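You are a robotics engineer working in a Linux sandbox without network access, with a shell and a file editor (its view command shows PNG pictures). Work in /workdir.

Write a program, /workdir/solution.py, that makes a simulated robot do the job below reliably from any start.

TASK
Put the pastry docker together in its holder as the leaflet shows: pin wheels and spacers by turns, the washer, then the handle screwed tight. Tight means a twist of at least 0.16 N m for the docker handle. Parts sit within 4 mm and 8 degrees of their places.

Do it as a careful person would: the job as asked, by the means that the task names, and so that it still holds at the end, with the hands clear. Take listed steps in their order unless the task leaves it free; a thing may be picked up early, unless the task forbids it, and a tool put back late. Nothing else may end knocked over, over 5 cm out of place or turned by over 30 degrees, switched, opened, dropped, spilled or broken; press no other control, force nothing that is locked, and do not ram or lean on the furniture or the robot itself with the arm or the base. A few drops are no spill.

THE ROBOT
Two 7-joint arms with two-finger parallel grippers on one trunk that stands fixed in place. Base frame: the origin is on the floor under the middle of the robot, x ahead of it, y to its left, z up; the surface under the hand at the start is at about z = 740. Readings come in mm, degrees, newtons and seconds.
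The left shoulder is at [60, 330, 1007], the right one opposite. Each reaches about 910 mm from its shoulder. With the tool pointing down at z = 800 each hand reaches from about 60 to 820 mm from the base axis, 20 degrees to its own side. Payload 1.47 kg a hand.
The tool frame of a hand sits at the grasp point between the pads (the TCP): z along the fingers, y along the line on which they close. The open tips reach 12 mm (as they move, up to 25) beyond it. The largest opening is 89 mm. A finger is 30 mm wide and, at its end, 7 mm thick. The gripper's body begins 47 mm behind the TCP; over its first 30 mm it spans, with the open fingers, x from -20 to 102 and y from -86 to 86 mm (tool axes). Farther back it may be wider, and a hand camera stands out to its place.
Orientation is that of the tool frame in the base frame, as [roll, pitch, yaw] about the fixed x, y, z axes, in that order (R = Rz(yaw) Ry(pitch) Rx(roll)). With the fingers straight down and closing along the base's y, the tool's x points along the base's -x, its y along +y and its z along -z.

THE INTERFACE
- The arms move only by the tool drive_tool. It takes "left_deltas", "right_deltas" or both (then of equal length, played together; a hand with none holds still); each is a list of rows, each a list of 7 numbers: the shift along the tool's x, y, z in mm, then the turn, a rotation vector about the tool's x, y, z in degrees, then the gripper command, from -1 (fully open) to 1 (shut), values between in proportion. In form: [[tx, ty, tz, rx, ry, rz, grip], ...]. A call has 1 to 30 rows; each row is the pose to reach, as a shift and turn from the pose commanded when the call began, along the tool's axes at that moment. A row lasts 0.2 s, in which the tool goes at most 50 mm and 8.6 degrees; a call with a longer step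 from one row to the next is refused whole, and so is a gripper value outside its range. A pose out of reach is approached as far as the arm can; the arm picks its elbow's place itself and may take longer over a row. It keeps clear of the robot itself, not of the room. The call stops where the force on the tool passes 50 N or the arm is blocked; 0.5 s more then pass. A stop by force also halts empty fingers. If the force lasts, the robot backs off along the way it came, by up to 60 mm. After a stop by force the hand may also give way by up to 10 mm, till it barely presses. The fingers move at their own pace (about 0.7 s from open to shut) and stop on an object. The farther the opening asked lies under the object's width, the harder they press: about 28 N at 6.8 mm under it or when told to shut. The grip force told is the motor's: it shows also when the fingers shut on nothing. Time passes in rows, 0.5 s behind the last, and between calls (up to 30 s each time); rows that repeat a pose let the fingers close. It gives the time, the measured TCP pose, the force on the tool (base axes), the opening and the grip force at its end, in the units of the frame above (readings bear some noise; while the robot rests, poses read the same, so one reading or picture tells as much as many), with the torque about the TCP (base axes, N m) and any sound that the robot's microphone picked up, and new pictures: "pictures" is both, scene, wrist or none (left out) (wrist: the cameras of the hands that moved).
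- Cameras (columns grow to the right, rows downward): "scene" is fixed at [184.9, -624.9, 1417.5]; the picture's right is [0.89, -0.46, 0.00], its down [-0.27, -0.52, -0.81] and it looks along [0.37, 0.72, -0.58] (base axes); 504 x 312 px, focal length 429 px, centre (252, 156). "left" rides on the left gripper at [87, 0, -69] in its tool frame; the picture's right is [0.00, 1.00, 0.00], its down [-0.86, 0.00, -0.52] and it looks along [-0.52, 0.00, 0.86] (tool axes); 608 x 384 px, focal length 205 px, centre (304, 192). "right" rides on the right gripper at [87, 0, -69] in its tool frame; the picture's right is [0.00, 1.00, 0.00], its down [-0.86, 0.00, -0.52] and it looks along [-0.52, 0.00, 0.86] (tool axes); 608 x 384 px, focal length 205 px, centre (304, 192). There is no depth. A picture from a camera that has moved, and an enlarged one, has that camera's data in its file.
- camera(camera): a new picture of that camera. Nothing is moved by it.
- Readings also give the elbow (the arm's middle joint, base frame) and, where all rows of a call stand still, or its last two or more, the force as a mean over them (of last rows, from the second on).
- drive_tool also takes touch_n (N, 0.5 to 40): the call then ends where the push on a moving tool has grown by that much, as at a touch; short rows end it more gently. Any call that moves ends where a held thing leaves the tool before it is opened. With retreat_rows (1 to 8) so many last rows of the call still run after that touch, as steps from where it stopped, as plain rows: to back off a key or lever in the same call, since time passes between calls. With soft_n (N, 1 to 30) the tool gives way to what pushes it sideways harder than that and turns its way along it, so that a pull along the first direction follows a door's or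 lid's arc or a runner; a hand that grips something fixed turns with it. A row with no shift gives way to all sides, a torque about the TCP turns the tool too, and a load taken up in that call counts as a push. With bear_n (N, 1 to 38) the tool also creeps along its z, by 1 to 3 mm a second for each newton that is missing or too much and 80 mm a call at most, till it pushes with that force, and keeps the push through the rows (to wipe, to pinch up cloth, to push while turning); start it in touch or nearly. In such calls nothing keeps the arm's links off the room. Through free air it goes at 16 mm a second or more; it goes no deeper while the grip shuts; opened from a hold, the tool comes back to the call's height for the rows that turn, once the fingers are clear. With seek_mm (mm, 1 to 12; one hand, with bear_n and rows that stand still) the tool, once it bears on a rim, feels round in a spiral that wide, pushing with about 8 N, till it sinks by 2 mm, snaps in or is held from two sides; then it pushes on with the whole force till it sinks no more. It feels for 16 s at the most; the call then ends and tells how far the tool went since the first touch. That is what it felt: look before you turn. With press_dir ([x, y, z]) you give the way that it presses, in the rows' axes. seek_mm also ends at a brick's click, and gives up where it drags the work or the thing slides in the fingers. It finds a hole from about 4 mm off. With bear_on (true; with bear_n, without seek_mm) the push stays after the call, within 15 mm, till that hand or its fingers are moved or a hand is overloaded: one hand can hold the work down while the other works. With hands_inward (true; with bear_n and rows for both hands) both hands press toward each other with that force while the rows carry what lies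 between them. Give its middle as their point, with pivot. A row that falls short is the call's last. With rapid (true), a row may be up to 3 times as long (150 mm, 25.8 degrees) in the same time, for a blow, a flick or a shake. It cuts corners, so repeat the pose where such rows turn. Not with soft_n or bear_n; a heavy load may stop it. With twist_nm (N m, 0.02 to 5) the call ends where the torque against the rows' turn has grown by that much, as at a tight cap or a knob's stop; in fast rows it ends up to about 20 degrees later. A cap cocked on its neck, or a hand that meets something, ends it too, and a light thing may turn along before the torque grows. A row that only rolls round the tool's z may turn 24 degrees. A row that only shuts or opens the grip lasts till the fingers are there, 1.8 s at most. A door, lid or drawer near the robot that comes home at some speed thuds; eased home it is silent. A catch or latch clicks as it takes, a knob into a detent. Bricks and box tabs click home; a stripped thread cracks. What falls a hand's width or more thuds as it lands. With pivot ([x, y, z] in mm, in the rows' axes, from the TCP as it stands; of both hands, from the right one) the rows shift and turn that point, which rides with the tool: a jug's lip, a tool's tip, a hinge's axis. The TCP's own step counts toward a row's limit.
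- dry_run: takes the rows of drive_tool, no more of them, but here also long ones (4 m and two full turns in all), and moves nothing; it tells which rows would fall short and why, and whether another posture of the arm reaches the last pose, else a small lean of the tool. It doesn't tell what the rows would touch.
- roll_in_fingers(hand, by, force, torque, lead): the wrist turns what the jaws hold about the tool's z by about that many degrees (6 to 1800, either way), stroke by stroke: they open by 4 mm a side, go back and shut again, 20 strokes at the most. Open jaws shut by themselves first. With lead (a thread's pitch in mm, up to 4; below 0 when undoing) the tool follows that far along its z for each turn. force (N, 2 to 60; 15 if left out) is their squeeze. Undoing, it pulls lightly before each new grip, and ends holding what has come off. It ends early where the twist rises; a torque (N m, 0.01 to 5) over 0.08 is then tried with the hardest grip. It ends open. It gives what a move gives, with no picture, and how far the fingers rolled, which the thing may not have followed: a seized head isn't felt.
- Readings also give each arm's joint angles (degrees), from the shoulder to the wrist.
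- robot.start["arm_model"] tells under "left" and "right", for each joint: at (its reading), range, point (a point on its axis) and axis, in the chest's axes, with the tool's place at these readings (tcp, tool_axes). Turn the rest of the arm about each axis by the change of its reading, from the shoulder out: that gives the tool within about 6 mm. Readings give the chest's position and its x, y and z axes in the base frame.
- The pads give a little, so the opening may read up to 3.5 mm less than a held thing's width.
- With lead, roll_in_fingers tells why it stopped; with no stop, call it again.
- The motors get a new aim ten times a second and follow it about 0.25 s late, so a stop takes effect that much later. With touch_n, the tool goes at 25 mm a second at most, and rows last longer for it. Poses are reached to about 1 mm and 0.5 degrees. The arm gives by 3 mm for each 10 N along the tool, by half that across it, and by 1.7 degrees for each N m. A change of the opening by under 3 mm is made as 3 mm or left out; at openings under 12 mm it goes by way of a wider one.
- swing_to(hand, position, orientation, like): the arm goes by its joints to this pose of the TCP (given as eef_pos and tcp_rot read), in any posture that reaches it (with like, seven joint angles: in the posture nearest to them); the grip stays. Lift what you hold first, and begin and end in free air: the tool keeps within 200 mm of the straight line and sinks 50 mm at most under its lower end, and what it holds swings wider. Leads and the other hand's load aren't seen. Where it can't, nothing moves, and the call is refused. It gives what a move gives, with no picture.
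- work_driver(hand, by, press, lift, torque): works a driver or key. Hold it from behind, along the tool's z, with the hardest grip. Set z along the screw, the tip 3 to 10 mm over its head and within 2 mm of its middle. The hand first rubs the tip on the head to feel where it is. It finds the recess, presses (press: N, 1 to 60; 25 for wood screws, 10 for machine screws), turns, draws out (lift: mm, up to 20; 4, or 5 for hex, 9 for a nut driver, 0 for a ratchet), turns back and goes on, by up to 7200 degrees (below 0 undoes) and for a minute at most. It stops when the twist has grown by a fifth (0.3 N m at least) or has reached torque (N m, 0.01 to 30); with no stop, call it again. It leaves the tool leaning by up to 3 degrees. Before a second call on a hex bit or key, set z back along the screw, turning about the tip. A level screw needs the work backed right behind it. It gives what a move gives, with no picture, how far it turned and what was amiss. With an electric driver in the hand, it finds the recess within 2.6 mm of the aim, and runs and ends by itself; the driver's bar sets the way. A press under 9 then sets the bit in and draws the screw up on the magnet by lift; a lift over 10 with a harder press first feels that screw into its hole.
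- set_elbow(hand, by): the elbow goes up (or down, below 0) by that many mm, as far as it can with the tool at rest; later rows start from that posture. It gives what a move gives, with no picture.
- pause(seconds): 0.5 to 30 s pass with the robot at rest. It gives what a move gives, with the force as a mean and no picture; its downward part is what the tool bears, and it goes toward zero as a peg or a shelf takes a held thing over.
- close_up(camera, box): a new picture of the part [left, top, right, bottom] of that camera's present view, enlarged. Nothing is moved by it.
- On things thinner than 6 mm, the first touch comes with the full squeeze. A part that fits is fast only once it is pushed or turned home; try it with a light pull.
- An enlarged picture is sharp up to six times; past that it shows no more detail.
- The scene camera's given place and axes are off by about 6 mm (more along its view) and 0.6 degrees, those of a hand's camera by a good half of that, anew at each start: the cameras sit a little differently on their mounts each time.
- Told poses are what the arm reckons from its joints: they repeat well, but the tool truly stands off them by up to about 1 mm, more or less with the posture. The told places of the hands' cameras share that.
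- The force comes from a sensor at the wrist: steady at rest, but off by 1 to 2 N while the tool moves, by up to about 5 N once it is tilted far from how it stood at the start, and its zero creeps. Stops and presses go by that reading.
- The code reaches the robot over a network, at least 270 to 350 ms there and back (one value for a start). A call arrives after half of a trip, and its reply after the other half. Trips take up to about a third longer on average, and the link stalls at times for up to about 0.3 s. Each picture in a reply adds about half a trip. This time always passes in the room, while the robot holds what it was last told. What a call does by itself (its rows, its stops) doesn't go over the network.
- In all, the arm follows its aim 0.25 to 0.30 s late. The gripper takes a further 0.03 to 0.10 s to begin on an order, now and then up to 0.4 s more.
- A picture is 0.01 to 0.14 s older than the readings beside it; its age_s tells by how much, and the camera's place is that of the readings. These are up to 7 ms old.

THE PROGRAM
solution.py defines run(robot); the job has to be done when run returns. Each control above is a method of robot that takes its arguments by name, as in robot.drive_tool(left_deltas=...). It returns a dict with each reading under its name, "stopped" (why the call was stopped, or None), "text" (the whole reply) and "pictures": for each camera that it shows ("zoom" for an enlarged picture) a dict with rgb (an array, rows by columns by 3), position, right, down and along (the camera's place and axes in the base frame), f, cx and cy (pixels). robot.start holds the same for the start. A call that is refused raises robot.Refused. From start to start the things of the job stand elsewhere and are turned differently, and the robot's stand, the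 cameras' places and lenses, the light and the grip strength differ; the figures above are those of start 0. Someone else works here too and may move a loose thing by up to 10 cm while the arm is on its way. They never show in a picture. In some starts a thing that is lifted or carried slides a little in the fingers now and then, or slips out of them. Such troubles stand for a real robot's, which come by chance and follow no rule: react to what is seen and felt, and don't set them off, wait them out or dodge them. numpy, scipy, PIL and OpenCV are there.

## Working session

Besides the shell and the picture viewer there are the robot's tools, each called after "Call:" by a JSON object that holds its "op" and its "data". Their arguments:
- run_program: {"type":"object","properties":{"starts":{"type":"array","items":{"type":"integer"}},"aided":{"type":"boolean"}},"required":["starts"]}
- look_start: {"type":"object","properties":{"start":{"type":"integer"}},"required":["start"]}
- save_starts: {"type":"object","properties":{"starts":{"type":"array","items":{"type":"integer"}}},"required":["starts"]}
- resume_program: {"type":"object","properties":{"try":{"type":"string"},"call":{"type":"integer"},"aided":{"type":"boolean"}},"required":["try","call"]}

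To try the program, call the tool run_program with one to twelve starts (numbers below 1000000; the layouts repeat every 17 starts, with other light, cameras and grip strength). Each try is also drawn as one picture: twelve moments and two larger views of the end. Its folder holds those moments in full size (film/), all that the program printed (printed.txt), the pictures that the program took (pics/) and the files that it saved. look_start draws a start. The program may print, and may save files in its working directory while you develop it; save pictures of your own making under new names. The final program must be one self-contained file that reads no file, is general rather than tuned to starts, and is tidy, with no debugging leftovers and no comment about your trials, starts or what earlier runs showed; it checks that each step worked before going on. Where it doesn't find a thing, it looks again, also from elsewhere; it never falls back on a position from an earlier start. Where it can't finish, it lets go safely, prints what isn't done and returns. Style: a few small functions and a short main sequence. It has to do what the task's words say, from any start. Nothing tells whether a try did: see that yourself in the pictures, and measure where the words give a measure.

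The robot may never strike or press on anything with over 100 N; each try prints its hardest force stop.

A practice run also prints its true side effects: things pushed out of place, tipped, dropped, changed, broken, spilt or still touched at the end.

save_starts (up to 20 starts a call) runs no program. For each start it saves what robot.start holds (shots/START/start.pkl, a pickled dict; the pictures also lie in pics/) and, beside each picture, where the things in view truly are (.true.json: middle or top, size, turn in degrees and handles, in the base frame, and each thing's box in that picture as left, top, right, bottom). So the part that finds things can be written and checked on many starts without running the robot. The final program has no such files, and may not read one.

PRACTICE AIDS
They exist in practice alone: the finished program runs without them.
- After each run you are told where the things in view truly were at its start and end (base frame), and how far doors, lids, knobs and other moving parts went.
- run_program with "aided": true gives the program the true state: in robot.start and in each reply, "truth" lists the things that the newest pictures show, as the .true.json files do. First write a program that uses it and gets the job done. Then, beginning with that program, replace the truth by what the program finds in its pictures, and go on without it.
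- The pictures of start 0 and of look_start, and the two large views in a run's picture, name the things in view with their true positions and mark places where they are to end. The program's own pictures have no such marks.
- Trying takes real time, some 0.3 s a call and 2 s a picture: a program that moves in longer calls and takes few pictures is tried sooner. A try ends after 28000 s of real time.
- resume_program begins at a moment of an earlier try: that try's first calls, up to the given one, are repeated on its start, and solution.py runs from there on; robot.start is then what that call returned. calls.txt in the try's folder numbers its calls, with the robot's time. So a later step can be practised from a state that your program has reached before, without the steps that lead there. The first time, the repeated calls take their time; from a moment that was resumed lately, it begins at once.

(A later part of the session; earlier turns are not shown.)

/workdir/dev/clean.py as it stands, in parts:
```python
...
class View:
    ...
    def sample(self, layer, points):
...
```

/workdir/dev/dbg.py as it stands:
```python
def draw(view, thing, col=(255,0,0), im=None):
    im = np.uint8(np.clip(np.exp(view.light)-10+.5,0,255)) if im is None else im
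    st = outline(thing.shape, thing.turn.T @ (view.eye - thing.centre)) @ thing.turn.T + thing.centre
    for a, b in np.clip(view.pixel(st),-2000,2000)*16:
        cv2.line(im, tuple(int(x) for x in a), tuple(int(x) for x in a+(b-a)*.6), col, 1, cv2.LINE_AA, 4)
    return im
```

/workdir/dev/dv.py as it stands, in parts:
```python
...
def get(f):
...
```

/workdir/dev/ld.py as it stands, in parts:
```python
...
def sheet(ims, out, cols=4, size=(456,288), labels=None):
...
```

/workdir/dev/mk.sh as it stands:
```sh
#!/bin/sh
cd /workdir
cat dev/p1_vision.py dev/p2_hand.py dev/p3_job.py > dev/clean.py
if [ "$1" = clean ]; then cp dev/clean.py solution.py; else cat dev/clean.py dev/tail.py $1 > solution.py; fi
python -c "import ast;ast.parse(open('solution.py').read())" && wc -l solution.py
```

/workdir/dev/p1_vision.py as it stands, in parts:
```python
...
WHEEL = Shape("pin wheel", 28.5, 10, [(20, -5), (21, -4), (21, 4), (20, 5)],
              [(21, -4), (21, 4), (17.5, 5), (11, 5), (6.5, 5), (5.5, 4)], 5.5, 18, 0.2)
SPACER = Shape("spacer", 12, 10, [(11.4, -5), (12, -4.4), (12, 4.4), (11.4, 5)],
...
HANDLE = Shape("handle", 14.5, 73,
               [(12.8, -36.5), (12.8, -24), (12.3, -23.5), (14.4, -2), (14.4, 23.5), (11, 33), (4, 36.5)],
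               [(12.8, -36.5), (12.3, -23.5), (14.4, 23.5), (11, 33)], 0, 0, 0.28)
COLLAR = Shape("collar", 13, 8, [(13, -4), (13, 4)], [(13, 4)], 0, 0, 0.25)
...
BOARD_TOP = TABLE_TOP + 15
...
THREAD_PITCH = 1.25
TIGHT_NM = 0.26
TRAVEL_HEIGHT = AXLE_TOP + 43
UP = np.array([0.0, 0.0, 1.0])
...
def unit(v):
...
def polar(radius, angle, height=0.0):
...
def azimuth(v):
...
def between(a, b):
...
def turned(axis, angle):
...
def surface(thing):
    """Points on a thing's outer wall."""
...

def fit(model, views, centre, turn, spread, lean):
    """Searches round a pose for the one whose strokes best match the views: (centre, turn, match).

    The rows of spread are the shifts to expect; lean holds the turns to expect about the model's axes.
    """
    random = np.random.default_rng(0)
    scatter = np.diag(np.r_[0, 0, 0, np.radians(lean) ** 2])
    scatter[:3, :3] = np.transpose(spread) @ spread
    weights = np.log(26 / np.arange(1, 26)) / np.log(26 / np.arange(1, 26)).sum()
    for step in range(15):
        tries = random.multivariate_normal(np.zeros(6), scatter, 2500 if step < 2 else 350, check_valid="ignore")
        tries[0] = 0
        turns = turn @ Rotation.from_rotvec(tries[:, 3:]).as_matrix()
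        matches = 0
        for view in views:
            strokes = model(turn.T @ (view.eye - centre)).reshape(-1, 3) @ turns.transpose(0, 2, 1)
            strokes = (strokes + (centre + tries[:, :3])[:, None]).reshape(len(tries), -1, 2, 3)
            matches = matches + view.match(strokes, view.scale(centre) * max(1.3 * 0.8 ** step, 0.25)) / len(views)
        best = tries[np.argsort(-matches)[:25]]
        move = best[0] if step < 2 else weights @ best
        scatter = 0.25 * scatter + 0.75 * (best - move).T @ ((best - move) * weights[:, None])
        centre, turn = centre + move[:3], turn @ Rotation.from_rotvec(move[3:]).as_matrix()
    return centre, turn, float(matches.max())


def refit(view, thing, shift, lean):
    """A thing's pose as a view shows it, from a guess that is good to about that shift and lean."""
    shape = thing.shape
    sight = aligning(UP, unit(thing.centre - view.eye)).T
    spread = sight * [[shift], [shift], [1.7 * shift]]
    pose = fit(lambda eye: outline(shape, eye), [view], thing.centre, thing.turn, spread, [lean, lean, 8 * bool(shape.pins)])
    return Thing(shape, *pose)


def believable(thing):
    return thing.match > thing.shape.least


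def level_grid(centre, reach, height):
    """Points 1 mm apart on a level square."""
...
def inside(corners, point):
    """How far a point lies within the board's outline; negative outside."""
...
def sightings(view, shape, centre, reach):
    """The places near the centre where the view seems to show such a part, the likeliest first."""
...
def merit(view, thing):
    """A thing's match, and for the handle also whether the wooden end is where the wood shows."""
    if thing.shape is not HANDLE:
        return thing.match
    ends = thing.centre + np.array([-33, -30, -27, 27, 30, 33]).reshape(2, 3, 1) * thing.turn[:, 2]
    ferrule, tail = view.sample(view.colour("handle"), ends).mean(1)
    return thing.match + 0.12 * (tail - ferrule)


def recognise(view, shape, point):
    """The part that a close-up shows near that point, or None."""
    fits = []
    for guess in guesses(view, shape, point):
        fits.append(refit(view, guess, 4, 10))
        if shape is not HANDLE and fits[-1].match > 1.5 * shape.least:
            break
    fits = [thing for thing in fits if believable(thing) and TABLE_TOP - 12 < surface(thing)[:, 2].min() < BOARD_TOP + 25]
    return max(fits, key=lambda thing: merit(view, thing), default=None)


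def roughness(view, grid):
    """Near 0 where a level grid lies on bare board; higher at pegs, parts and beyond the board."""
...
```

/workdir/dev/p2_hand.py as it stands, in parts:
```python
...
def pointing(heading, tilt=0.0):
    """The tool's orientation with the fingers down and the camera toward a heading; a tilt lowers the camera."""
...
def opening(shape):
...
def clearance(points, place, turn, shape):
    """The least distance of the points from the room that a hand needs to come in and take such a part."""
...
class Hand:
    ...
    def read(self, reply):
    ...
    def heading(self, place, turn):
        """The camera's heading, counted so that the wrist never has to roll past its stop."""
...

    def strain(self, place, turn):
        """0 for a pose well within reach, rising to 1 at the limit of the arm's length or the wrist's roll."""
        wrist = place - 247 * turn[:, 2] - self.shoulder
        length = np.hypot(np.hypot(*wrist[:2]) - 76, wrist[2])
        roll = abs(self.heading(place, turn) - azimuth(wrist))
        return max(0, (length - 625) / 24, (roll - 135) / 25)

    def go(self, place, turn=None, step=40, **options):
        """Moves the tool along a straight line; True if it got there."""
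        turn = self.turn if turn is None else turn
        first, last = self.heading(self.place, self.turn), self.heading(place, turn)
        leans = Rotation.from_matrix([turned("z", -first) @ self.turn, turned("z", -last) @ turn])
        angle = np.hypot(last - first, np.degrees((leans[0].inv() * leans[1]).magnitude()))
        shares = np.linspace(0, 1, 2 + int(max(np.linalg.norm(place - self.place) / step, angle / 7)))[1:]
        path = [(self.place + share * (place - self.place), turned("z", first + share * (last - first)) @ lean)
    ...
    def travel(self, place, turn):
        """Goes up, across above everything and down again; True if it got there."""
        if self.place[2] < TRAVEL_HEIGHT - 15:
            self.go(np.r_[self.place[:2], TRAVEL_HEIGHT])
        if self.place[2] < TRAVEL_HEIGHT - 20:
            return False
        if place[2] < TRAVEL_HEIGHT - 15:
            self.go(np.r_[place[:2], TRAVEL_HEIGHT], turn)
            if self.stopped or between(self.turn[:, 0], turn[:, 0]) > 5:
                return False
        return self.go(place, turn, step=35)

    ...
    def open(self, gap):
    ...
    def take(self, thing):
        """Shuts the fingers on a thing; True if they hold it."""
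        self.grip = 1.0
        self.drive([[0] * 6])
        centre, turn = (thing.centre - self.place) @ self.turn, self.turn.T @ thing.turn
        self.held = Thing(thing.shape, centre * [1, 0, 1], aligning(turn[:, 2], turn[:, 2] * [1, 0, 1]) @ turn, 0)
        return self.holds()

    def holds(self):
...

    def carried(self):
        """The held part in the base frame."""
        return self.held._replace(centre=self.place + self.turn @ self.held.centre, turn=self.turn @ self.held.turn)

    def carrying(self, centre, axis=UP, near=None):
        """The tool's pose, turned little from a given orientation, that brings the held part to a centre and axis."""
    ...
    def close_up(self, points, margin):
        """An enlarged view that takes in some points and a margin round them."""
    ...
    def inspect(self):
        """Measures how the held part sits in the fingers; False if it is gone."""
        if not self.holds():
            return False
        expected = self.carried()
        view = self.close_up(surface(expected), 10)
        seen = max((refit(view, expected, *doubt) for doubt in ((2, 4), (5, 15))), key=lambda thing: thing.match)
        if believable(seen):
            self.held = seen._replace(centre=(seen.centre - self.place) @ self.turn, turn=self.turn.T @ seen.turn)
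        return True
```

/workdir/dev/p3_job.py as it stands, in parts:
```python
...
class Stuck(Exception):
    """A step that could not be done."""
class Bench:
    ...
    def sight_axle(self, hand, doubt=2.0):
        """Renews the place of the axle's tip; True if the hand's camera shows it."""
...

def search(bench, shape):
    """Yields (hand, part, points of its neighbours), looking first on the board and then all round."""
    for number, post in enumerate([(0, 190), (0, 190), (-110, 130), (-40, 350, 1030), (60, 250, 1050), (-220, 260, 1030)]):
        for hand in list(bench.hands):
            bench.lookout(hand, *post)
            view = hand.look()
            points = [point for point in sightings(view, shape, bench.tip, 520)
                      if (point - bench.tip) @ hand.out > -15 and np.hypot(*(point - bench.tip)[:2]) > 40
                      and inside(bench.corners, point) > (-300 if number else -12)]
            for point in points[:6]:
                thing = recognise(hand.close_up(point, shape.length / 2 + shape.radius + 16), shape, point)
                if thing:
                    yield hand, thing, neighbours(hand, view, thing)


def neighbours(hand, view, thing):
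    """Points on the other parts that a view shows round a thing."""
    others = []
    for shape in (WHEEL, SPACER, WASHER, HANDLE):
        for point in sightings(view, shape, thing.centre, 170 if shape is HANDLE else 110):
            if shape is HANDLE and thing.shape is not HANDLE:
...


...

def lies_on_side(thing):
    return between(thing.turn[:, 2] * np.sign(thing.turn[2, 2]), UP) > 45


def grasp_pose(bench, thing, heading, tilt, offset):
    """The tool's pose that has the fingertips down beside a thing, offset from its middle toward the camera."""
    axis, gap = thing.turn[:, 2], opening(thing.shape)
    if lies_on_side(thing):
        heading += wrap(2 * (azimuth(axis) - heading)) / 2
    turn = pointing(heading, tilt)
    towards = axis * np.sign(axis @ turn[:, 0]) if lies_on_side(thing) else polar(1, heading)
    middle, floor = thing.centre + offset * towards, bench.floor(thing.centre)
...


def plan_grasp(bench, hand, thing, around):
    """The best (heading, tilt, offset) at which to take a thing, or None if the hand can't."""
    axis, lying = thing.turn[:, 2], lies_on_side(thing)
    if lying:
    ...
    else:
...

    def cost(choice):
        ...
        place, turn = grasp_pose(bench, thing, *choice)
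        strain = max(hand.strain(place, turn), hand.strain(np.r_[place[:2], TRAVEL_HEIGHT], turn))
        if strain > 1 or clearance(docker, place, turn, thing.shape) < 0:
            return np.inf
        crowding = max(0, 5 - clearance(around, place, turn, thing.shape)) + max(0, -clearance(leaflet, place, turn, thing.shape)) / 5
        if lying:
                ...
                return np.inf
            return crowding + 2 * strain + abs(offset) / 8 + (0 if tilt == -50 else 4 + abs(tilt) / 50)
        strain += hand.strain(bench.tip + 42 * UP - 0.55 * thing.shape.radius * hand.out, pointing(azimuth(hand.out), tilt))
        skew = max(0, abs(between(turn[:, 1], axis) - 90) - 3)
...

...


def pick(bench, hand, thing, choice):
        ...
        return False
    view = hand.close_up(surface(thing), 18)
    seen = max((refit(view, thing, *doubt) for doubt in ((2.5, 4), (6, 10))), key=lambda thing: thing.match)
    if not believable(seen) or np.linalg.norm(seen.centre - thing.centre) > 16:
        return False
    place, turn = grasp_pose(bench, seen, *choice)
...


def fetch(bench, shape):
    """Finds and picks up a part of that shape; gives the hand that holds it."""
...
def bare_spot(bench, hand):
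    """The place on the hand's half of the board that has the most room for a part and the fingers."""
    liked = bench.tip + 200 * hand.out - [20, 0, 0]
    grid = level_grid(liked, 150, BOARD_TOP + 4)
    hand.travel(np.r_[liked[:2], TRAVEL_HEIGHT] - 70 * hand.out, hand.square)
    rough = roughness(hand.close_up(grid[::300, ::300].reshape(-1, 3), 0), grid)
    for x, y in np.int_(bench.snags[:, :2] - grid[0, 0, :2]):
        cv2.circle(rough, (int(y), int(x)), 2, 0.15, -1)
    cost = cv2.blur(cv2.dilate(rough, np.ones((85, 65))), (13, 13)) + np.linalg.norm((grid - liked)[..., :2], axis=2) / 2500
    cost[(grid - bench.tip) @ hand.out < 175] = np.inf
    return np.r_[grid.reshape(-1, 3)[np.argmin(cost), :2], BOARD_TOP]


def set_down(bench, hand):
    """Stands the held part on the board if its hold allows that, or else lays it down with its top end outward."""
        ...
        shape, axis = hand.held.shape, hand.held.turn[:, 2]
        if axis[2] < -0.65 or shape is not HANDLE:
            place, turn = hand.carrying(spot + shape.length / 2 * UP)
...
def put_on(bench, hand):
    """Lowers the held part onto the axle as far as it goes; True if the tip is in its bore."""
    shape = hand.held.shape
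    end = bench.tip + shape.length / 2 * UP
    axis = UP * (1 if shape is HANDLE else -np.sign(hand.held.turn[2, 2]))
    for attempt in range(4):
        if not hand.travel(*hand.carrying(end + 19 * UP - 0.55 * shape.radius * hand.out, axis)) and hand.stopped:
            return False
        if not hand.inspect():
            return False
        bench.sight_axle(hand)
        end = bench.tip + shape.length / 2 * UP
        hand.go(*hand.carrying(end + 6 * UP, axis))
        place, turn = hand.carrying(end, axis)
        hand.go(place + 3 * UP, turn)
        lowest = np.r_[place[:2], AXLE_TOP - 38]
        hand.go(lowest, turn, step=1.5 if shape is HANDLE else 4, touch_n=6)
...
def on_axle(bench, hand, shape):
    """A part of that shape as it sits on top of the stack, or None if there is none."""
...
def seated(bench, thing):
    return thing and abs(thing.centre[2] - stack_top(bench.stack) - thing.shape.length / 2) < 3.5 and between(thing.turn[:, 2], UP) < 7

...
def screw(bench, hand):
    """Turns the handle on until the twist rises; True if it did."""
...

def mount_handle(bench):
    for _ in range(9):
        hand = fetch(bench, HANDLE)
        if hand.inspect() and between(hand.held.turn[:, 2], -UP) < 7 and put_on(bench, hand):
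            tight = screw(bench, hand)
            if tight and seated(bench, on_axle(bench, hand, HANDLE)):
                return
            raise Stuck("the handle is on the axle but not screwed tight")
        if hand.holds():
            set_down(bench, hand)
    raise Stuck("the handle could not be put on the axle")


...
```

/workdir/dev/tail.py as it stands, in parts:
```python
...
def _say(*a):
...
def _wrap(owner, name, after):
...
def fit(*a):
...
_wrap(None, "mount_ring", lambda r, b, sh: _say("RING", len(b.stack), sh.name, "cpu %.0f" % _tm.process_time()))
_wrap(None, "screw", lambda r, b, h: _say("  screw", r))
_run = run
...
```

```bash
cd /workdir && cp dev/p1_vision.py dev/p1_v009.bak && cp dev/p2_hand.py dev/p2_v009.bak && cp dev/p3_job.py dev/p3_v009.bak && python - <<'EOF'
import re
def sub(path, old, new):
    s=open(path).read()
    assert s.count(old)==1,(path,old,s.count(old))
    open(path,'w').write(s.replace(old,new))
P1,P2,P3='dev/p1_vision.py','dev/p2_hand.py','dev/p3_job.py'
sub(P1,'5.5, 18, 0.2)','5.5, 18, 0.26)')
sub(P1,'(11, 33)], 0, 0, 0.28)','(11, 33)], 0, 0, 0.4)')
sub(P1,'''def believable(thing):
    return thing.match > thing.shape.least
''','''def locate(view, thing):
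    """A thing's pose from a close guess; it counts as leaning otherwise only if that matches clearly better."""
    fits = [refit(view, thing, *doubt) for doubt in ((3, 0), (2.5, 4), (6, 12))]
    return max(fits, key=lambda seen: seen.match - between(seen.turn[:, 2], thing.turn[:, 2]) / 150)


def believable(thing):
    return thing.match > thing.shape.least


def lean(thing):
    """The angle between a thing's axis and the vertical, whichever end is up."""
    return 90 - abs(90 - between(thing.turn[:, 2], UP))
''')
sub(P1,'''    """A thing's match, and for the handle also whether the wooden end is where the wood shows."""
    if thing.shape is not HANDLE:
        return thing.match
''','''    """A thing's match, less if it neither stands nor lies, more if the handle's wooden end is where wood shows."""
    score = thing.match - min(lean(thing), 90 - lean(thing), 20) / 150
    if thing.shape is not HANDLE:
        return score
''')
sub(P1,'return thing.match + 0.12 * (tail - ferrule)','return score + 0.12 * (tail - ferrule)')
sub(P1,'''        fits.append(refit(view, guess, 4, 10))
        if shape is not HANDLE and fits[-1].match > 1.5 * shape.least:
''','''        fits += [refit(view, guess, 4, doubt) for doubt in (0, 10)]
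        if shape is not HANDLE and max(thing.match for thing in fits) > 1.4 * shape.least:
''')
s=open(P1).read()
s=s.replace('def fit(model, views, centre, turn, spread, lean):','def fit(model, views, centre, turn, spread, twists):').replace('lean holds the turns','twists holds the turns').replace('np.radians(lean) ** 2','np.radians(twists) ** 2')
s=s.replace('def refit(view, thing, shift, lean):','def refit(view, thing, shift, tilt):').replace('that shift and lean','that shift and tilt').replace('[lean, lean, 8 *','[tilt, tilt, 8 *')
open(P1,'w').write(s)

sub(P2,'''    def strain(self, place, turn):
        """0 for a pose well within reach, rising to 1 at the limit of the arm's length or the wrist's roll."""
        wrist = place - 247 * turn[:, 2] - self.shoulder
        length = np.hypot(np.hypot(*wrist[:2]) - 76, wrist[2])
        roll = abs(self.heading(place, turn) - azimuth(wrist))
        return max(0, (length - 625) / 24, (roll - 135) / 25)
''','''    def strain(self, place, turn):
        """For the arm's length and the wrist's roll: 0 at a pose well within their limits, 1 at them."""
        wrist = place - 247 * turn[:, 2] - self.shoulder
        length = np.hypot(np.hypot(*wrist[:2]) - 76, wrist[2])
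        roll = abs(self.heading(place, turn) - azimuth(wrist))
        return max(0, (length - 625) / 24), max(0, (roll - 135) / 25)

    def overhead(self, place, turn):
        """The point at travel height above a place, drawn in toward the shoulder where the arm is too short."""
        top = np.r_[place[:2], TRAVEL_HEIGHT]
        while self.strain(top, turn)[0] > 0.7:
            top = top + 5 * unit((self.shoulder - top) * [1, 1, 0])
        return top
''')
sub(P2,'self.go(np.r_[self.place[:2], TRAVEL_HEIGHT])','self.go(self.overhead(self.place, self.turn))')
sub(P2,'self.go(np.r_[place[:2], TRAVEL_HEIGHT], turn)','self.go(self.overhead(place, turn), turn)')
sub(P2,'''        centre, turn = (thing.centre - self.place) @ self.turn, self.turn.T @ thing.turn
''','''        centre, turn = (thing.centre - self.place) @ self.turn, self.turn.T @ thing.turn
        if thing.shape is not HANDLE and turn[2, 2] > 0:
            turn = turn @ turned("x", 180)
''')
sub(P2,'''    def carried(self):''','''    def skew(self):
        """How far the held part's top end points away from the wrist."""
        return between(self.held.turn[:, 2], -UP)

    def carried(self):''')
sub(P2,'''        expected = self.carried()
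        view = self.close_up(surface(expected), 10)
        seen = max((refit(view, expected, *doubt) for doubt in ((2, 4), (5, 15))), key=lambda thing: thing.match)
''','''        seen = locate(self.close_up(surface(self.carried()), 10), self.carried())
''')

sub(P3,'''def search(bench, shape):''','''def candidates(bench, hand, view, shape, centre, reach):
    """The sightings on the hand's side of the axle that can be neither the docker nor the leaflet's print."""
    return [point for point in sightings(view, shape, centre, reach) if (point - bench.tip) @ hand.out > -15
            and np.hypot(*(point - bench.tip)[:2]) > 40 and point[0] < bench.corners[:, 0].max() + 35]


def search(bench, shape):''')
sub(P3,'''            points = [point for point in sightings(view, shape, bench.tip, 520)
                      if (point - bench.tip) @ hand.out > -15 and np.hypot(*(point - bench.tip)[:2]) > 40
                      and inside(bench.corners, point) > (-300 if number else -12)]
''','''            points = [point for point in candidates(bench, hand, view, shape, bench.tip, 520)
                      if inside(bench.corners, point) > (-300 if number else -25)]
''')
sub(P3,'yield hand, thing, neighbours(hand, view, thing)','yield hand, thing, neighbours(bench, hand, view, thing)')
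sub(P3,'def neighbours(hand, view, thing):','def neighbours(bench, hand, view, thing):')
sub(P3,'for point in sightings(view, shape, thing.centre, 170','for point in candidates(bench, hand, view, shape, thing.centre, 170')
sub(P3,'''def lies_on_side(thing):
    return between(thing.turn[:, 2] * np.sign(thing.turn[2, 2]), UP) > 45


''','')
sub(P3,'''    axis, gap = thing.turn[:, 2], opening(thing.shape)
    if lies_on_side(thing):
''','''    axis, gap, lying = thing.turn[:, 2], opening(thing.shape), lean(thing) > 45
    if lying:
''')
sub(P3,'if lies_on_side(thing) else polar(1, heading)','if lying else polar(1, heading)')
sub(P3,'thing.turn[:, 2], lies_on_side(thing)','thing.turn[:, 2], lean(thing) > 45')
sub(P3,'''        strain = max(hand.strain(place, turn), hand.strain(np.r_[place[:2], TRAVEL_HEIGHT], turn))
        if strain > 1 or clearance(docker, place, turn, thing.shape) < 0:
            return np.inf
''','''        above = place - 58 * turn[:, 2]
        strain = max(hand.strain(place, turn) + hand.strain(above, turn))
        way = (place, (above + hand.overhead(above, turn)) / 2)
        if strain > 1 or min(clearance(docker, point, turn, thing.shape) for point in way) < 0:
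            return np.inf
''')
sub(P3,'strain += hand.strain(bench.tip + 42 * UP - 0.55 * thing.shape.radius * hand.out, pointing(azimuth(hand.out), tilt))','strain += max(hand.strain(bench.tip + 42 * UP - 0.55 * thing.shape.radius * hand.out, pointing(azimuth(hand.out), tilt)))')
sub(P3,'''    view = hand.close_up(surface(thing), 18)
    seen = max((refit(view, thing, *doubt) for doubt in ((2.5, 4), (6, 10))), key=lambda thing: thing.match)
    if not believable(seen) or np.linalg.norm(seen.centre - thing.centre) > 16:
''','''    seen = locate(hand.close_up(surface(thing), 18), thing)
    if not believable(seen) or np.linalg.norm(seen.centre - thing.centre) > 16 or between(seen.turn[:, 2], thing.turn[:, 2]) > 25:
''')
sub(P3,'''    liked = bench.tip + 200 * hand.out - [20, 0, 0]
    grid = level_grid(liked, 150, BOARD_TOP + 4)
    hand.travel(np.r_[liked[:2], TRAVEL_HEIGHT] - 70 * hand.out, hand.square)
    rough = roughness(hand.close_up(grid[::300, ::300].reshape(-1, 3), 0), grid)
    for x, y in np.int_(bench.snags[:, :2] - grid[0, 0, :2]):
        cv2.circle(rough, (int(y), int(x)), 2, 0.15, -1)
    cost = cv2.blur(cv2.dilate(rough, np.ones((85, 65))), (13, 13)) + np.linalg.norm((grid - liked)[..., :2], axis=2) / 2500
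    cost[(grid - bench.tip) @ hand.out < 175] = np.inf
    return np.r_[grid.reshape(-1, 3)[np.argmin(cost), :2], BOARD_TOP]
''','''    liked = bench.tip + 210 * hand.out - [20, 0, 0]
    grid = level_grid(liked, 130, BOARD_TOP + 4)
    hand.travel(np.r_[liked[:2], TRAVEL_HEIGHT] - 70 * hand.out, hand.square)
    rough = roughness(hand.close_up(grid[::260, ::260].reshape(-1, 3), 0), grid)
    away = np.abs(grid - liked)[..., :2]
    cost = cv2.blur(cv2.dilate(rough, np.ones((85, 65))), (13, 13)) + np.linalg.norm(away, axis=2) / 1500
    cost[(away > [75, 30]).any(2)] = np.inf
    return np.r_[grid.reshape(-1, 3)[np.argmin(cost), :2], BOARD_TOP]
''')
sub(P3,'''        if axis[2] < -0.65 or shape is not HANDLE:''','''        if hand.skew() < (50 if shape is HANDLE else 20):''')
sub(P3,'''    end = bench.tip + shape.length / 2 * UP
    axis = UP * (1 if shape is HANDLE else -np.sign(hand.held.turn[2, 2]))
    for attempt in range(4):
        if not hand.travel(*hand.carrying(end + 19 * UP - 0.55 * shape.radius * hand.out, axis)) and hand.stopped:
            return False
        if not hand.inspect():
            return False
        bench.sight_axle(hand)
        end = bench.tip + shape.length / 2 * UP
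        hand.go(*hand.carrying(end + 6 * UP, axis))
        place, turn = hand.carrying(end, axis)
''','''    limit = 7 if shape is HANDLE else 48
    for attempt in range(4):
        beside = bench.tip + (shape.length / 2 + 19) * UP - 0.55 * shape.radius * hand.out
        if hand.skew() > limit or not hand.travel(*hand.carrying(beside)) and hand.stopped:
            return False
        if not hand.inspect() or hand.skew() > limit:
            return False
        bench.sight_axle(hand)
        place, turn = hand.carrying(bench.tip + shape.length / 2 * UP)
        hand.go(place + 6 * UP, turn)
''')
sub(P3,'''        hand.go(place + 3 * UP, turn)
        lowest''','''        hand.go(place + 3 * UP, turn)
        lowest''')
sub(P3,"and between(thing.turn[:, 2], UP) < 7","and lean(thing) < 7")
sub(P3,'''def mount_handle(bench):
    for _ in range(9):
        hand = fetch(bench, HANDLE)
        if hand.inspect() and between(hand.held.turn[:, 2], -UP) < 7 and put_on(bench, hand):
            tight = screw(bench, hand)
            if tight and seated(bench, on_axle(bench, hand, HANDLE)):
                return
            raise Stuck("the handle is on the axle but not screwed tight")
        if hand.holds():
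            set_down(bench, hand)
    raise Stuck("the handle could not be put on the axle")
''','''def retake(bench, hand, handle):
    """Takes hold of the handle as it stands on the axle and turns it back, to start its thread afresh."""
    hand.travel(handle.centre + 50 * UP, hand.square)
    if not hand.go(handle.centre + 16 * UP, step=4, touch_n=5):
        return False
    hand.read(bench.robot.roll_in_fingers(hand=hand.side, by=-200, force=15, torque=2 * TIGHT_NM, lead=-THREAD_PITCH))
    return True


def mount_handle(bench):
    hand, handle = None, None
    for _ in range(10):
        if handle:
            threaded = retake(bench, hand, handle)
        else:
            hand = fetch(bench, HANDLE)
            threaded = hand.inspect() and put_on(bench, hand)
        if hand.holds() and not threaded:
            set_down(bench, hand)
            continue
        tight = threaded and screw(bench, hand)
        handle = on_axle(bench, hand, HANDLE)
        if tight and seated(bench, handle):
            return
    raise Stuck("the handle could not be screwed tight on the axle")
''')
sub('dev/tail.py','_wrap(None, "screw"','_wrap(None, "retake", lambda r, b, h, t: _say("  RETAKE", r))\n_wrap(None, "screw"')
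EOF
dev/mk.sh && python dev/t11.py | cut -c1-330; cat dev/t12.py
```

```text
995 solution.py
0 [590. -20.] 1.5s pi(90,0,0) c19 sp(270,0,0) c22 pi(90,0,0) c19 sp(270,0,0) c22 pi(90,0,0) c19 sp(270,0,0) c26 pi(90,0,0) c19 sp(270,0,0) c10 pi(90,0,0) c100 wa(270,0,0) c45 ha(29,0,0) c100 leaf 24 at [  36. -220. -164.]
1 [590.  30.] 1.5s pi(90,0,0) c19 sp(270,0,0) c22 pi(90,0,0) c19 sp(270,0,0) c22 pi(90,0,0) c19 sp(270,0,0) c26 pi(90,0,0) c19 sp(270,0,0) c30 pi(90,0,0) c100 wa(270,0,0) c17 ha(-13,-25,0) c100 leaf 18 at [ 110. -167. -164.]
2 [640. -20.] 1.4s pi(90,8,0) c17 sp(270,0,0) c22 pi(90,8,0) c17 sp(270,0,0) c22 pi(90,8,0) c20 sp(270,0,0) c26 pi(90,8,0) c16 sp(270,0,0) c30 pi(90,8,0) c100 wa(270,0,0) c45 ha(12,-50,0) c100 leaf 40 at [ 105. -221. -163.]
3 [ 590. -120.] 1.3s pi(90,16,0) c16 sp(270,0,0) c22 pi(90,16,0) c16 sp(270,0,0) c22 pi(90,16,0) c18 sp(270,0,0) c5 pi(90,16,0) c13 sp(0,0,-6) c3 pi(90,16,0) c100 wa(270,0,0) c11 ha(94,-50,0) c100 leaf 66 at [   9. -167. -164.]
4 [590. -20.] 1.4s pi(90,0,0) c19 sp(270,0,0) c22 pi(90,0,0) c19 sp(270,0,0) c22 pi(90,0,0) c19 sp(270,0,0) c26 pi(90,0,0) c19 sp(270,0,0) c30 pi(90,0,0) c100 wa(270,0,0) c45 ha(-20,-25,0) c100 leaf 2 at [ 132. -200. -164.]
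5 [590. -20.] 1.4s pi(90,0,0) c19 sp(270,0,0) c22 pi(90,0,0) c19 sp(270,0,0) c22 pi(90,0,0) c19 sp(270,0,0) c26 pi(90,0,0) c19 sp(270,0,0) c30 pi(90,0,0) c100 wa(270,0,0) c8 ha(127,0,0) c100 leaf -8 at [ 135. -157. -164.]
6 [590. -20.] 1.4s pi(90,0,0) c19 sp(270,0,0) c22 pi(90,0,0) c19 sp(270,0,0) c22 pi(90,0,0) c19 sp(270,0,0) c26 pi(90,0,0) c19 sp(270,0,0) c30 pi(90,0,0) c100 wa(270,0,0) c17 ha(341,-50,0) c100 leaf 7 at [ 154. -168. -168.]
7 [640. -70.] 1.4s pi(90,16,0) c16 sp(270,0,0) c22 pi(90,16,0) c16 sp(270,0,0) c20 pi(90,16,0) c18 sp(270,0,0) c26 pi(90,16,0) c13 sp(270,0,0) c12 pi(90,16,0) c100 wa(270,0,0) c45 ha(304,-50,0) c100 leaf 84 at [  18. -234. -164.]
8 [590. -20.] 1.4s pi(90,0,0) c19 sp(270,0,0) c22 pi(90,0,0) c19 sp(270,0,0) c22 pi(90,0,0) c19 sp(270,0,0) c26 pi(90,0,0) c19 sp(270,0,0) c30 pi(90,0,0) c100 wa(270,0,0) c14 ha(15,-25,0) c100 leaf 5 at [ 128. -157. -164.]
9 [ 590. -120.] 1.4s pi(90,16,0) c16 sp(270,0,0) c22 pi(90,16,0) c16 sp(270,0,0) c22 pi(90,16,0) c18 sp(270,0,0) c26 pi(90,16,0) c13 sp(270,0,0) c30 pi(90,16,0) c100 wa(270,0,0) c45 ha(96,-50,0) c100 leaf -10 at [ 110. -231. -164.]
10 [590. -70.] 1.5s pi(90,8,0) c17 sp(270,0,0) c22 pi(90,8,0) c17 sp(270,0,0) c22 pi(90,8,0) c20 sp(270,0,0) c21 pi(90,8,0) c16 sp(30,0,-6) c6 pi(90,8,0) c100 wa(270,0,0) c21 ha(339,-50,0) c100 leaf 80 at [  30. -173. -163.]
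11 [590. -20.] 1.5s pi(90,0,0) c19 sp(270,0,0) c22 pi(90,0,0) c19 sp(270,0,0) c22 pi(90,0,0) c19 sp(270,0,0) c26 pi(90,0,0) c19 sp(270,0,0) c30 pi(90,0,0) c100 wa(270,0,0) c45 ha(237,0,0) c100 leaf 15 at [  95. -223. -164.]
12 [590. -20.] 1.5s pi(90,0,0) c19 sp(270,0,0) c22 pi(90,0,0) c19 sp(270,0,0) c22 pi(90,0,0) c19 sp(270,0,0) c7 pi(90,0,0) c19 sp(270,0,0) c7 pi(90,0,0) c100 wa(0,0,0) c12 ha(270,0,0) c100 leaf 42 at [  75. -210. -141.]
13 [590. -20.] 1.4s pi(90,0,0) c19 sp(270,0,0) c22 pi(90,0,0) c19 sp(270,0,0) c22 pi(90,0,0) c19 sp(270,0,0) c26 pi(90,0,0) c19 sp(270,0,0) c8 pi(90,0,0) c100 wa(270,0,0) c45 ha(9,-50,0) c100 leaf 88 at [  36. -209. -164.]
14 [590. -70.] 1.4s pi(90,8,0) c17 sp(270,0,0) c22 pi(90,8,0) c17 sp(270,0,0) c22 pi(90,8,0) c20 sp(270,0,0) c25 pi(90,8,0) c16 sp(270,0,0) c12 pi(90,8,0) c100 wa(270,0,0) c25 ha(330,-50,0) c100 leaf 46 at [  81. -181. -164.]
15 [590.  80.] 1.4s pi(90,0,0) c19 sp(270,0,0) c22 pi(90,0,0) c19 sp(270,0,0) c22 pi(90,0,0) c19 sp(270,0,0) c10 pi(90,0,0) c19 sp(270,0,0) c12 pi(90,0,0) c100 wa(270,0,-6) c4 ha(122,0,0) c100 leaf 28 at [  71. -156. -163.]
16 [590. -20.] 1.4s pi(90,0,0) c19 sp(270,0,0) c22 pi(90,0,0) c19 sp(270,0,0) c22 pi(90,0,0) c19 sp(270,0,0) c26 pi(90,0,0) c19 sp(270,0,0) c11 pi(90,0,0) c100 wa(270,0,0) c24 ha(52,-50,0) c100 leaf 52 at [  69. -191. -164.]
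from dv import *
ims=[]
for f in sorted(glob.glob('/workdir/runs/009_start*/dbg/*spot.pkl'))[:]:
    d=get(f); v=d['view']; liked=d['tip']+[-20,-200,0]; grid=level_grid(liked,150,BOARD_TOP+4)
    r=roughness(v,grid)
    im=np.dstack([np.uint8(np.clip(r/0.15,0,1)*255)]*3); o=v.sample(d['rgb'],grid)
    p=d['spot']-grid[0,0]; cv2.circle(o,(int(p[1]),int(p[0])),8,(255,0,0),2)
    ims.append(np.hstack([o,im]))
sheet(ims,'/workdir/v/m.png',3,(602,301))
```

```bash
cd /workdir && sed -i 's/max() + 35\]/max() + 55]/' dev/p3_job.py && dev/mk.sh && cat > dev/t12.py <<'EOF'
from dv import *
ims=[]
class H:
    out=np.array([0,-1.,0]); square=None
    def travel(s,*a): pass
    def close_up(s,*a): return s.v
class B: pass
for f in sorted(glob.glob('/workdir/runs/%s_start*/dbg/*spot.pkl'%sys.argv[1]))[:18]:
    d=get(f); v=d['view']; liked=d['tip']+[-20,-200,0]; grid=level_grid(liked,150,BOARD_TOP+4)
    r=roughness(v,grid); h=H(); h.v=v; b=B(); b.tip=d['tip']; sp=bare_spot(b,h); print(f[-32:],sp-d['tip'])
    im=np.dstack([np.uint8(np.clip(r/0.15,0,1)*255)]*3); o=v.sample(d['rgb'],grid)
    p=sp-grid[0,0]; cv2.circle(o,(int(p[1]),int(p[0])),8,(255,0,0),2)
    ims.append(np.hstack([o,im]))
sheet(ims,'/workdir/v/m.png',3,(602,301))
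EOF
cd dev && python t12.py 009
```

```text
995 solution.py
uns/009_start17/dbg/262_spot.pkl [ -20. -218. -177.]
uns/009_start17/dbg/290_spot.pkl [ -20. -222. -177.]
uns/009_start19/dbg/273_spot.pkl [ -20. -223. -177.]
uns/009_start20/dbg/267_spot.pkl [ -20. -224. -177.]
uns/009_start22/dbg/287_spot.pkl [ -20. -223. -177.]
uns/009_start22/dbg/317_spot.pkl [ -20. -223. -177.]
uns/009_start23/dbg/262_spot.pkl [ -20. -224. -177.]
uns/009_start24/dbg/265_spot.pkl [ -20. -222. -177.]
uns/009_start24/dbg/293_spot.pkl [ -20. -222. -177.]
uns/009_start32/dbg/265_spot.pkl [ -20. -222. -177.]
uns/009_start32/dbg/293_spot.pkl [ -20. -220. -177.]
```

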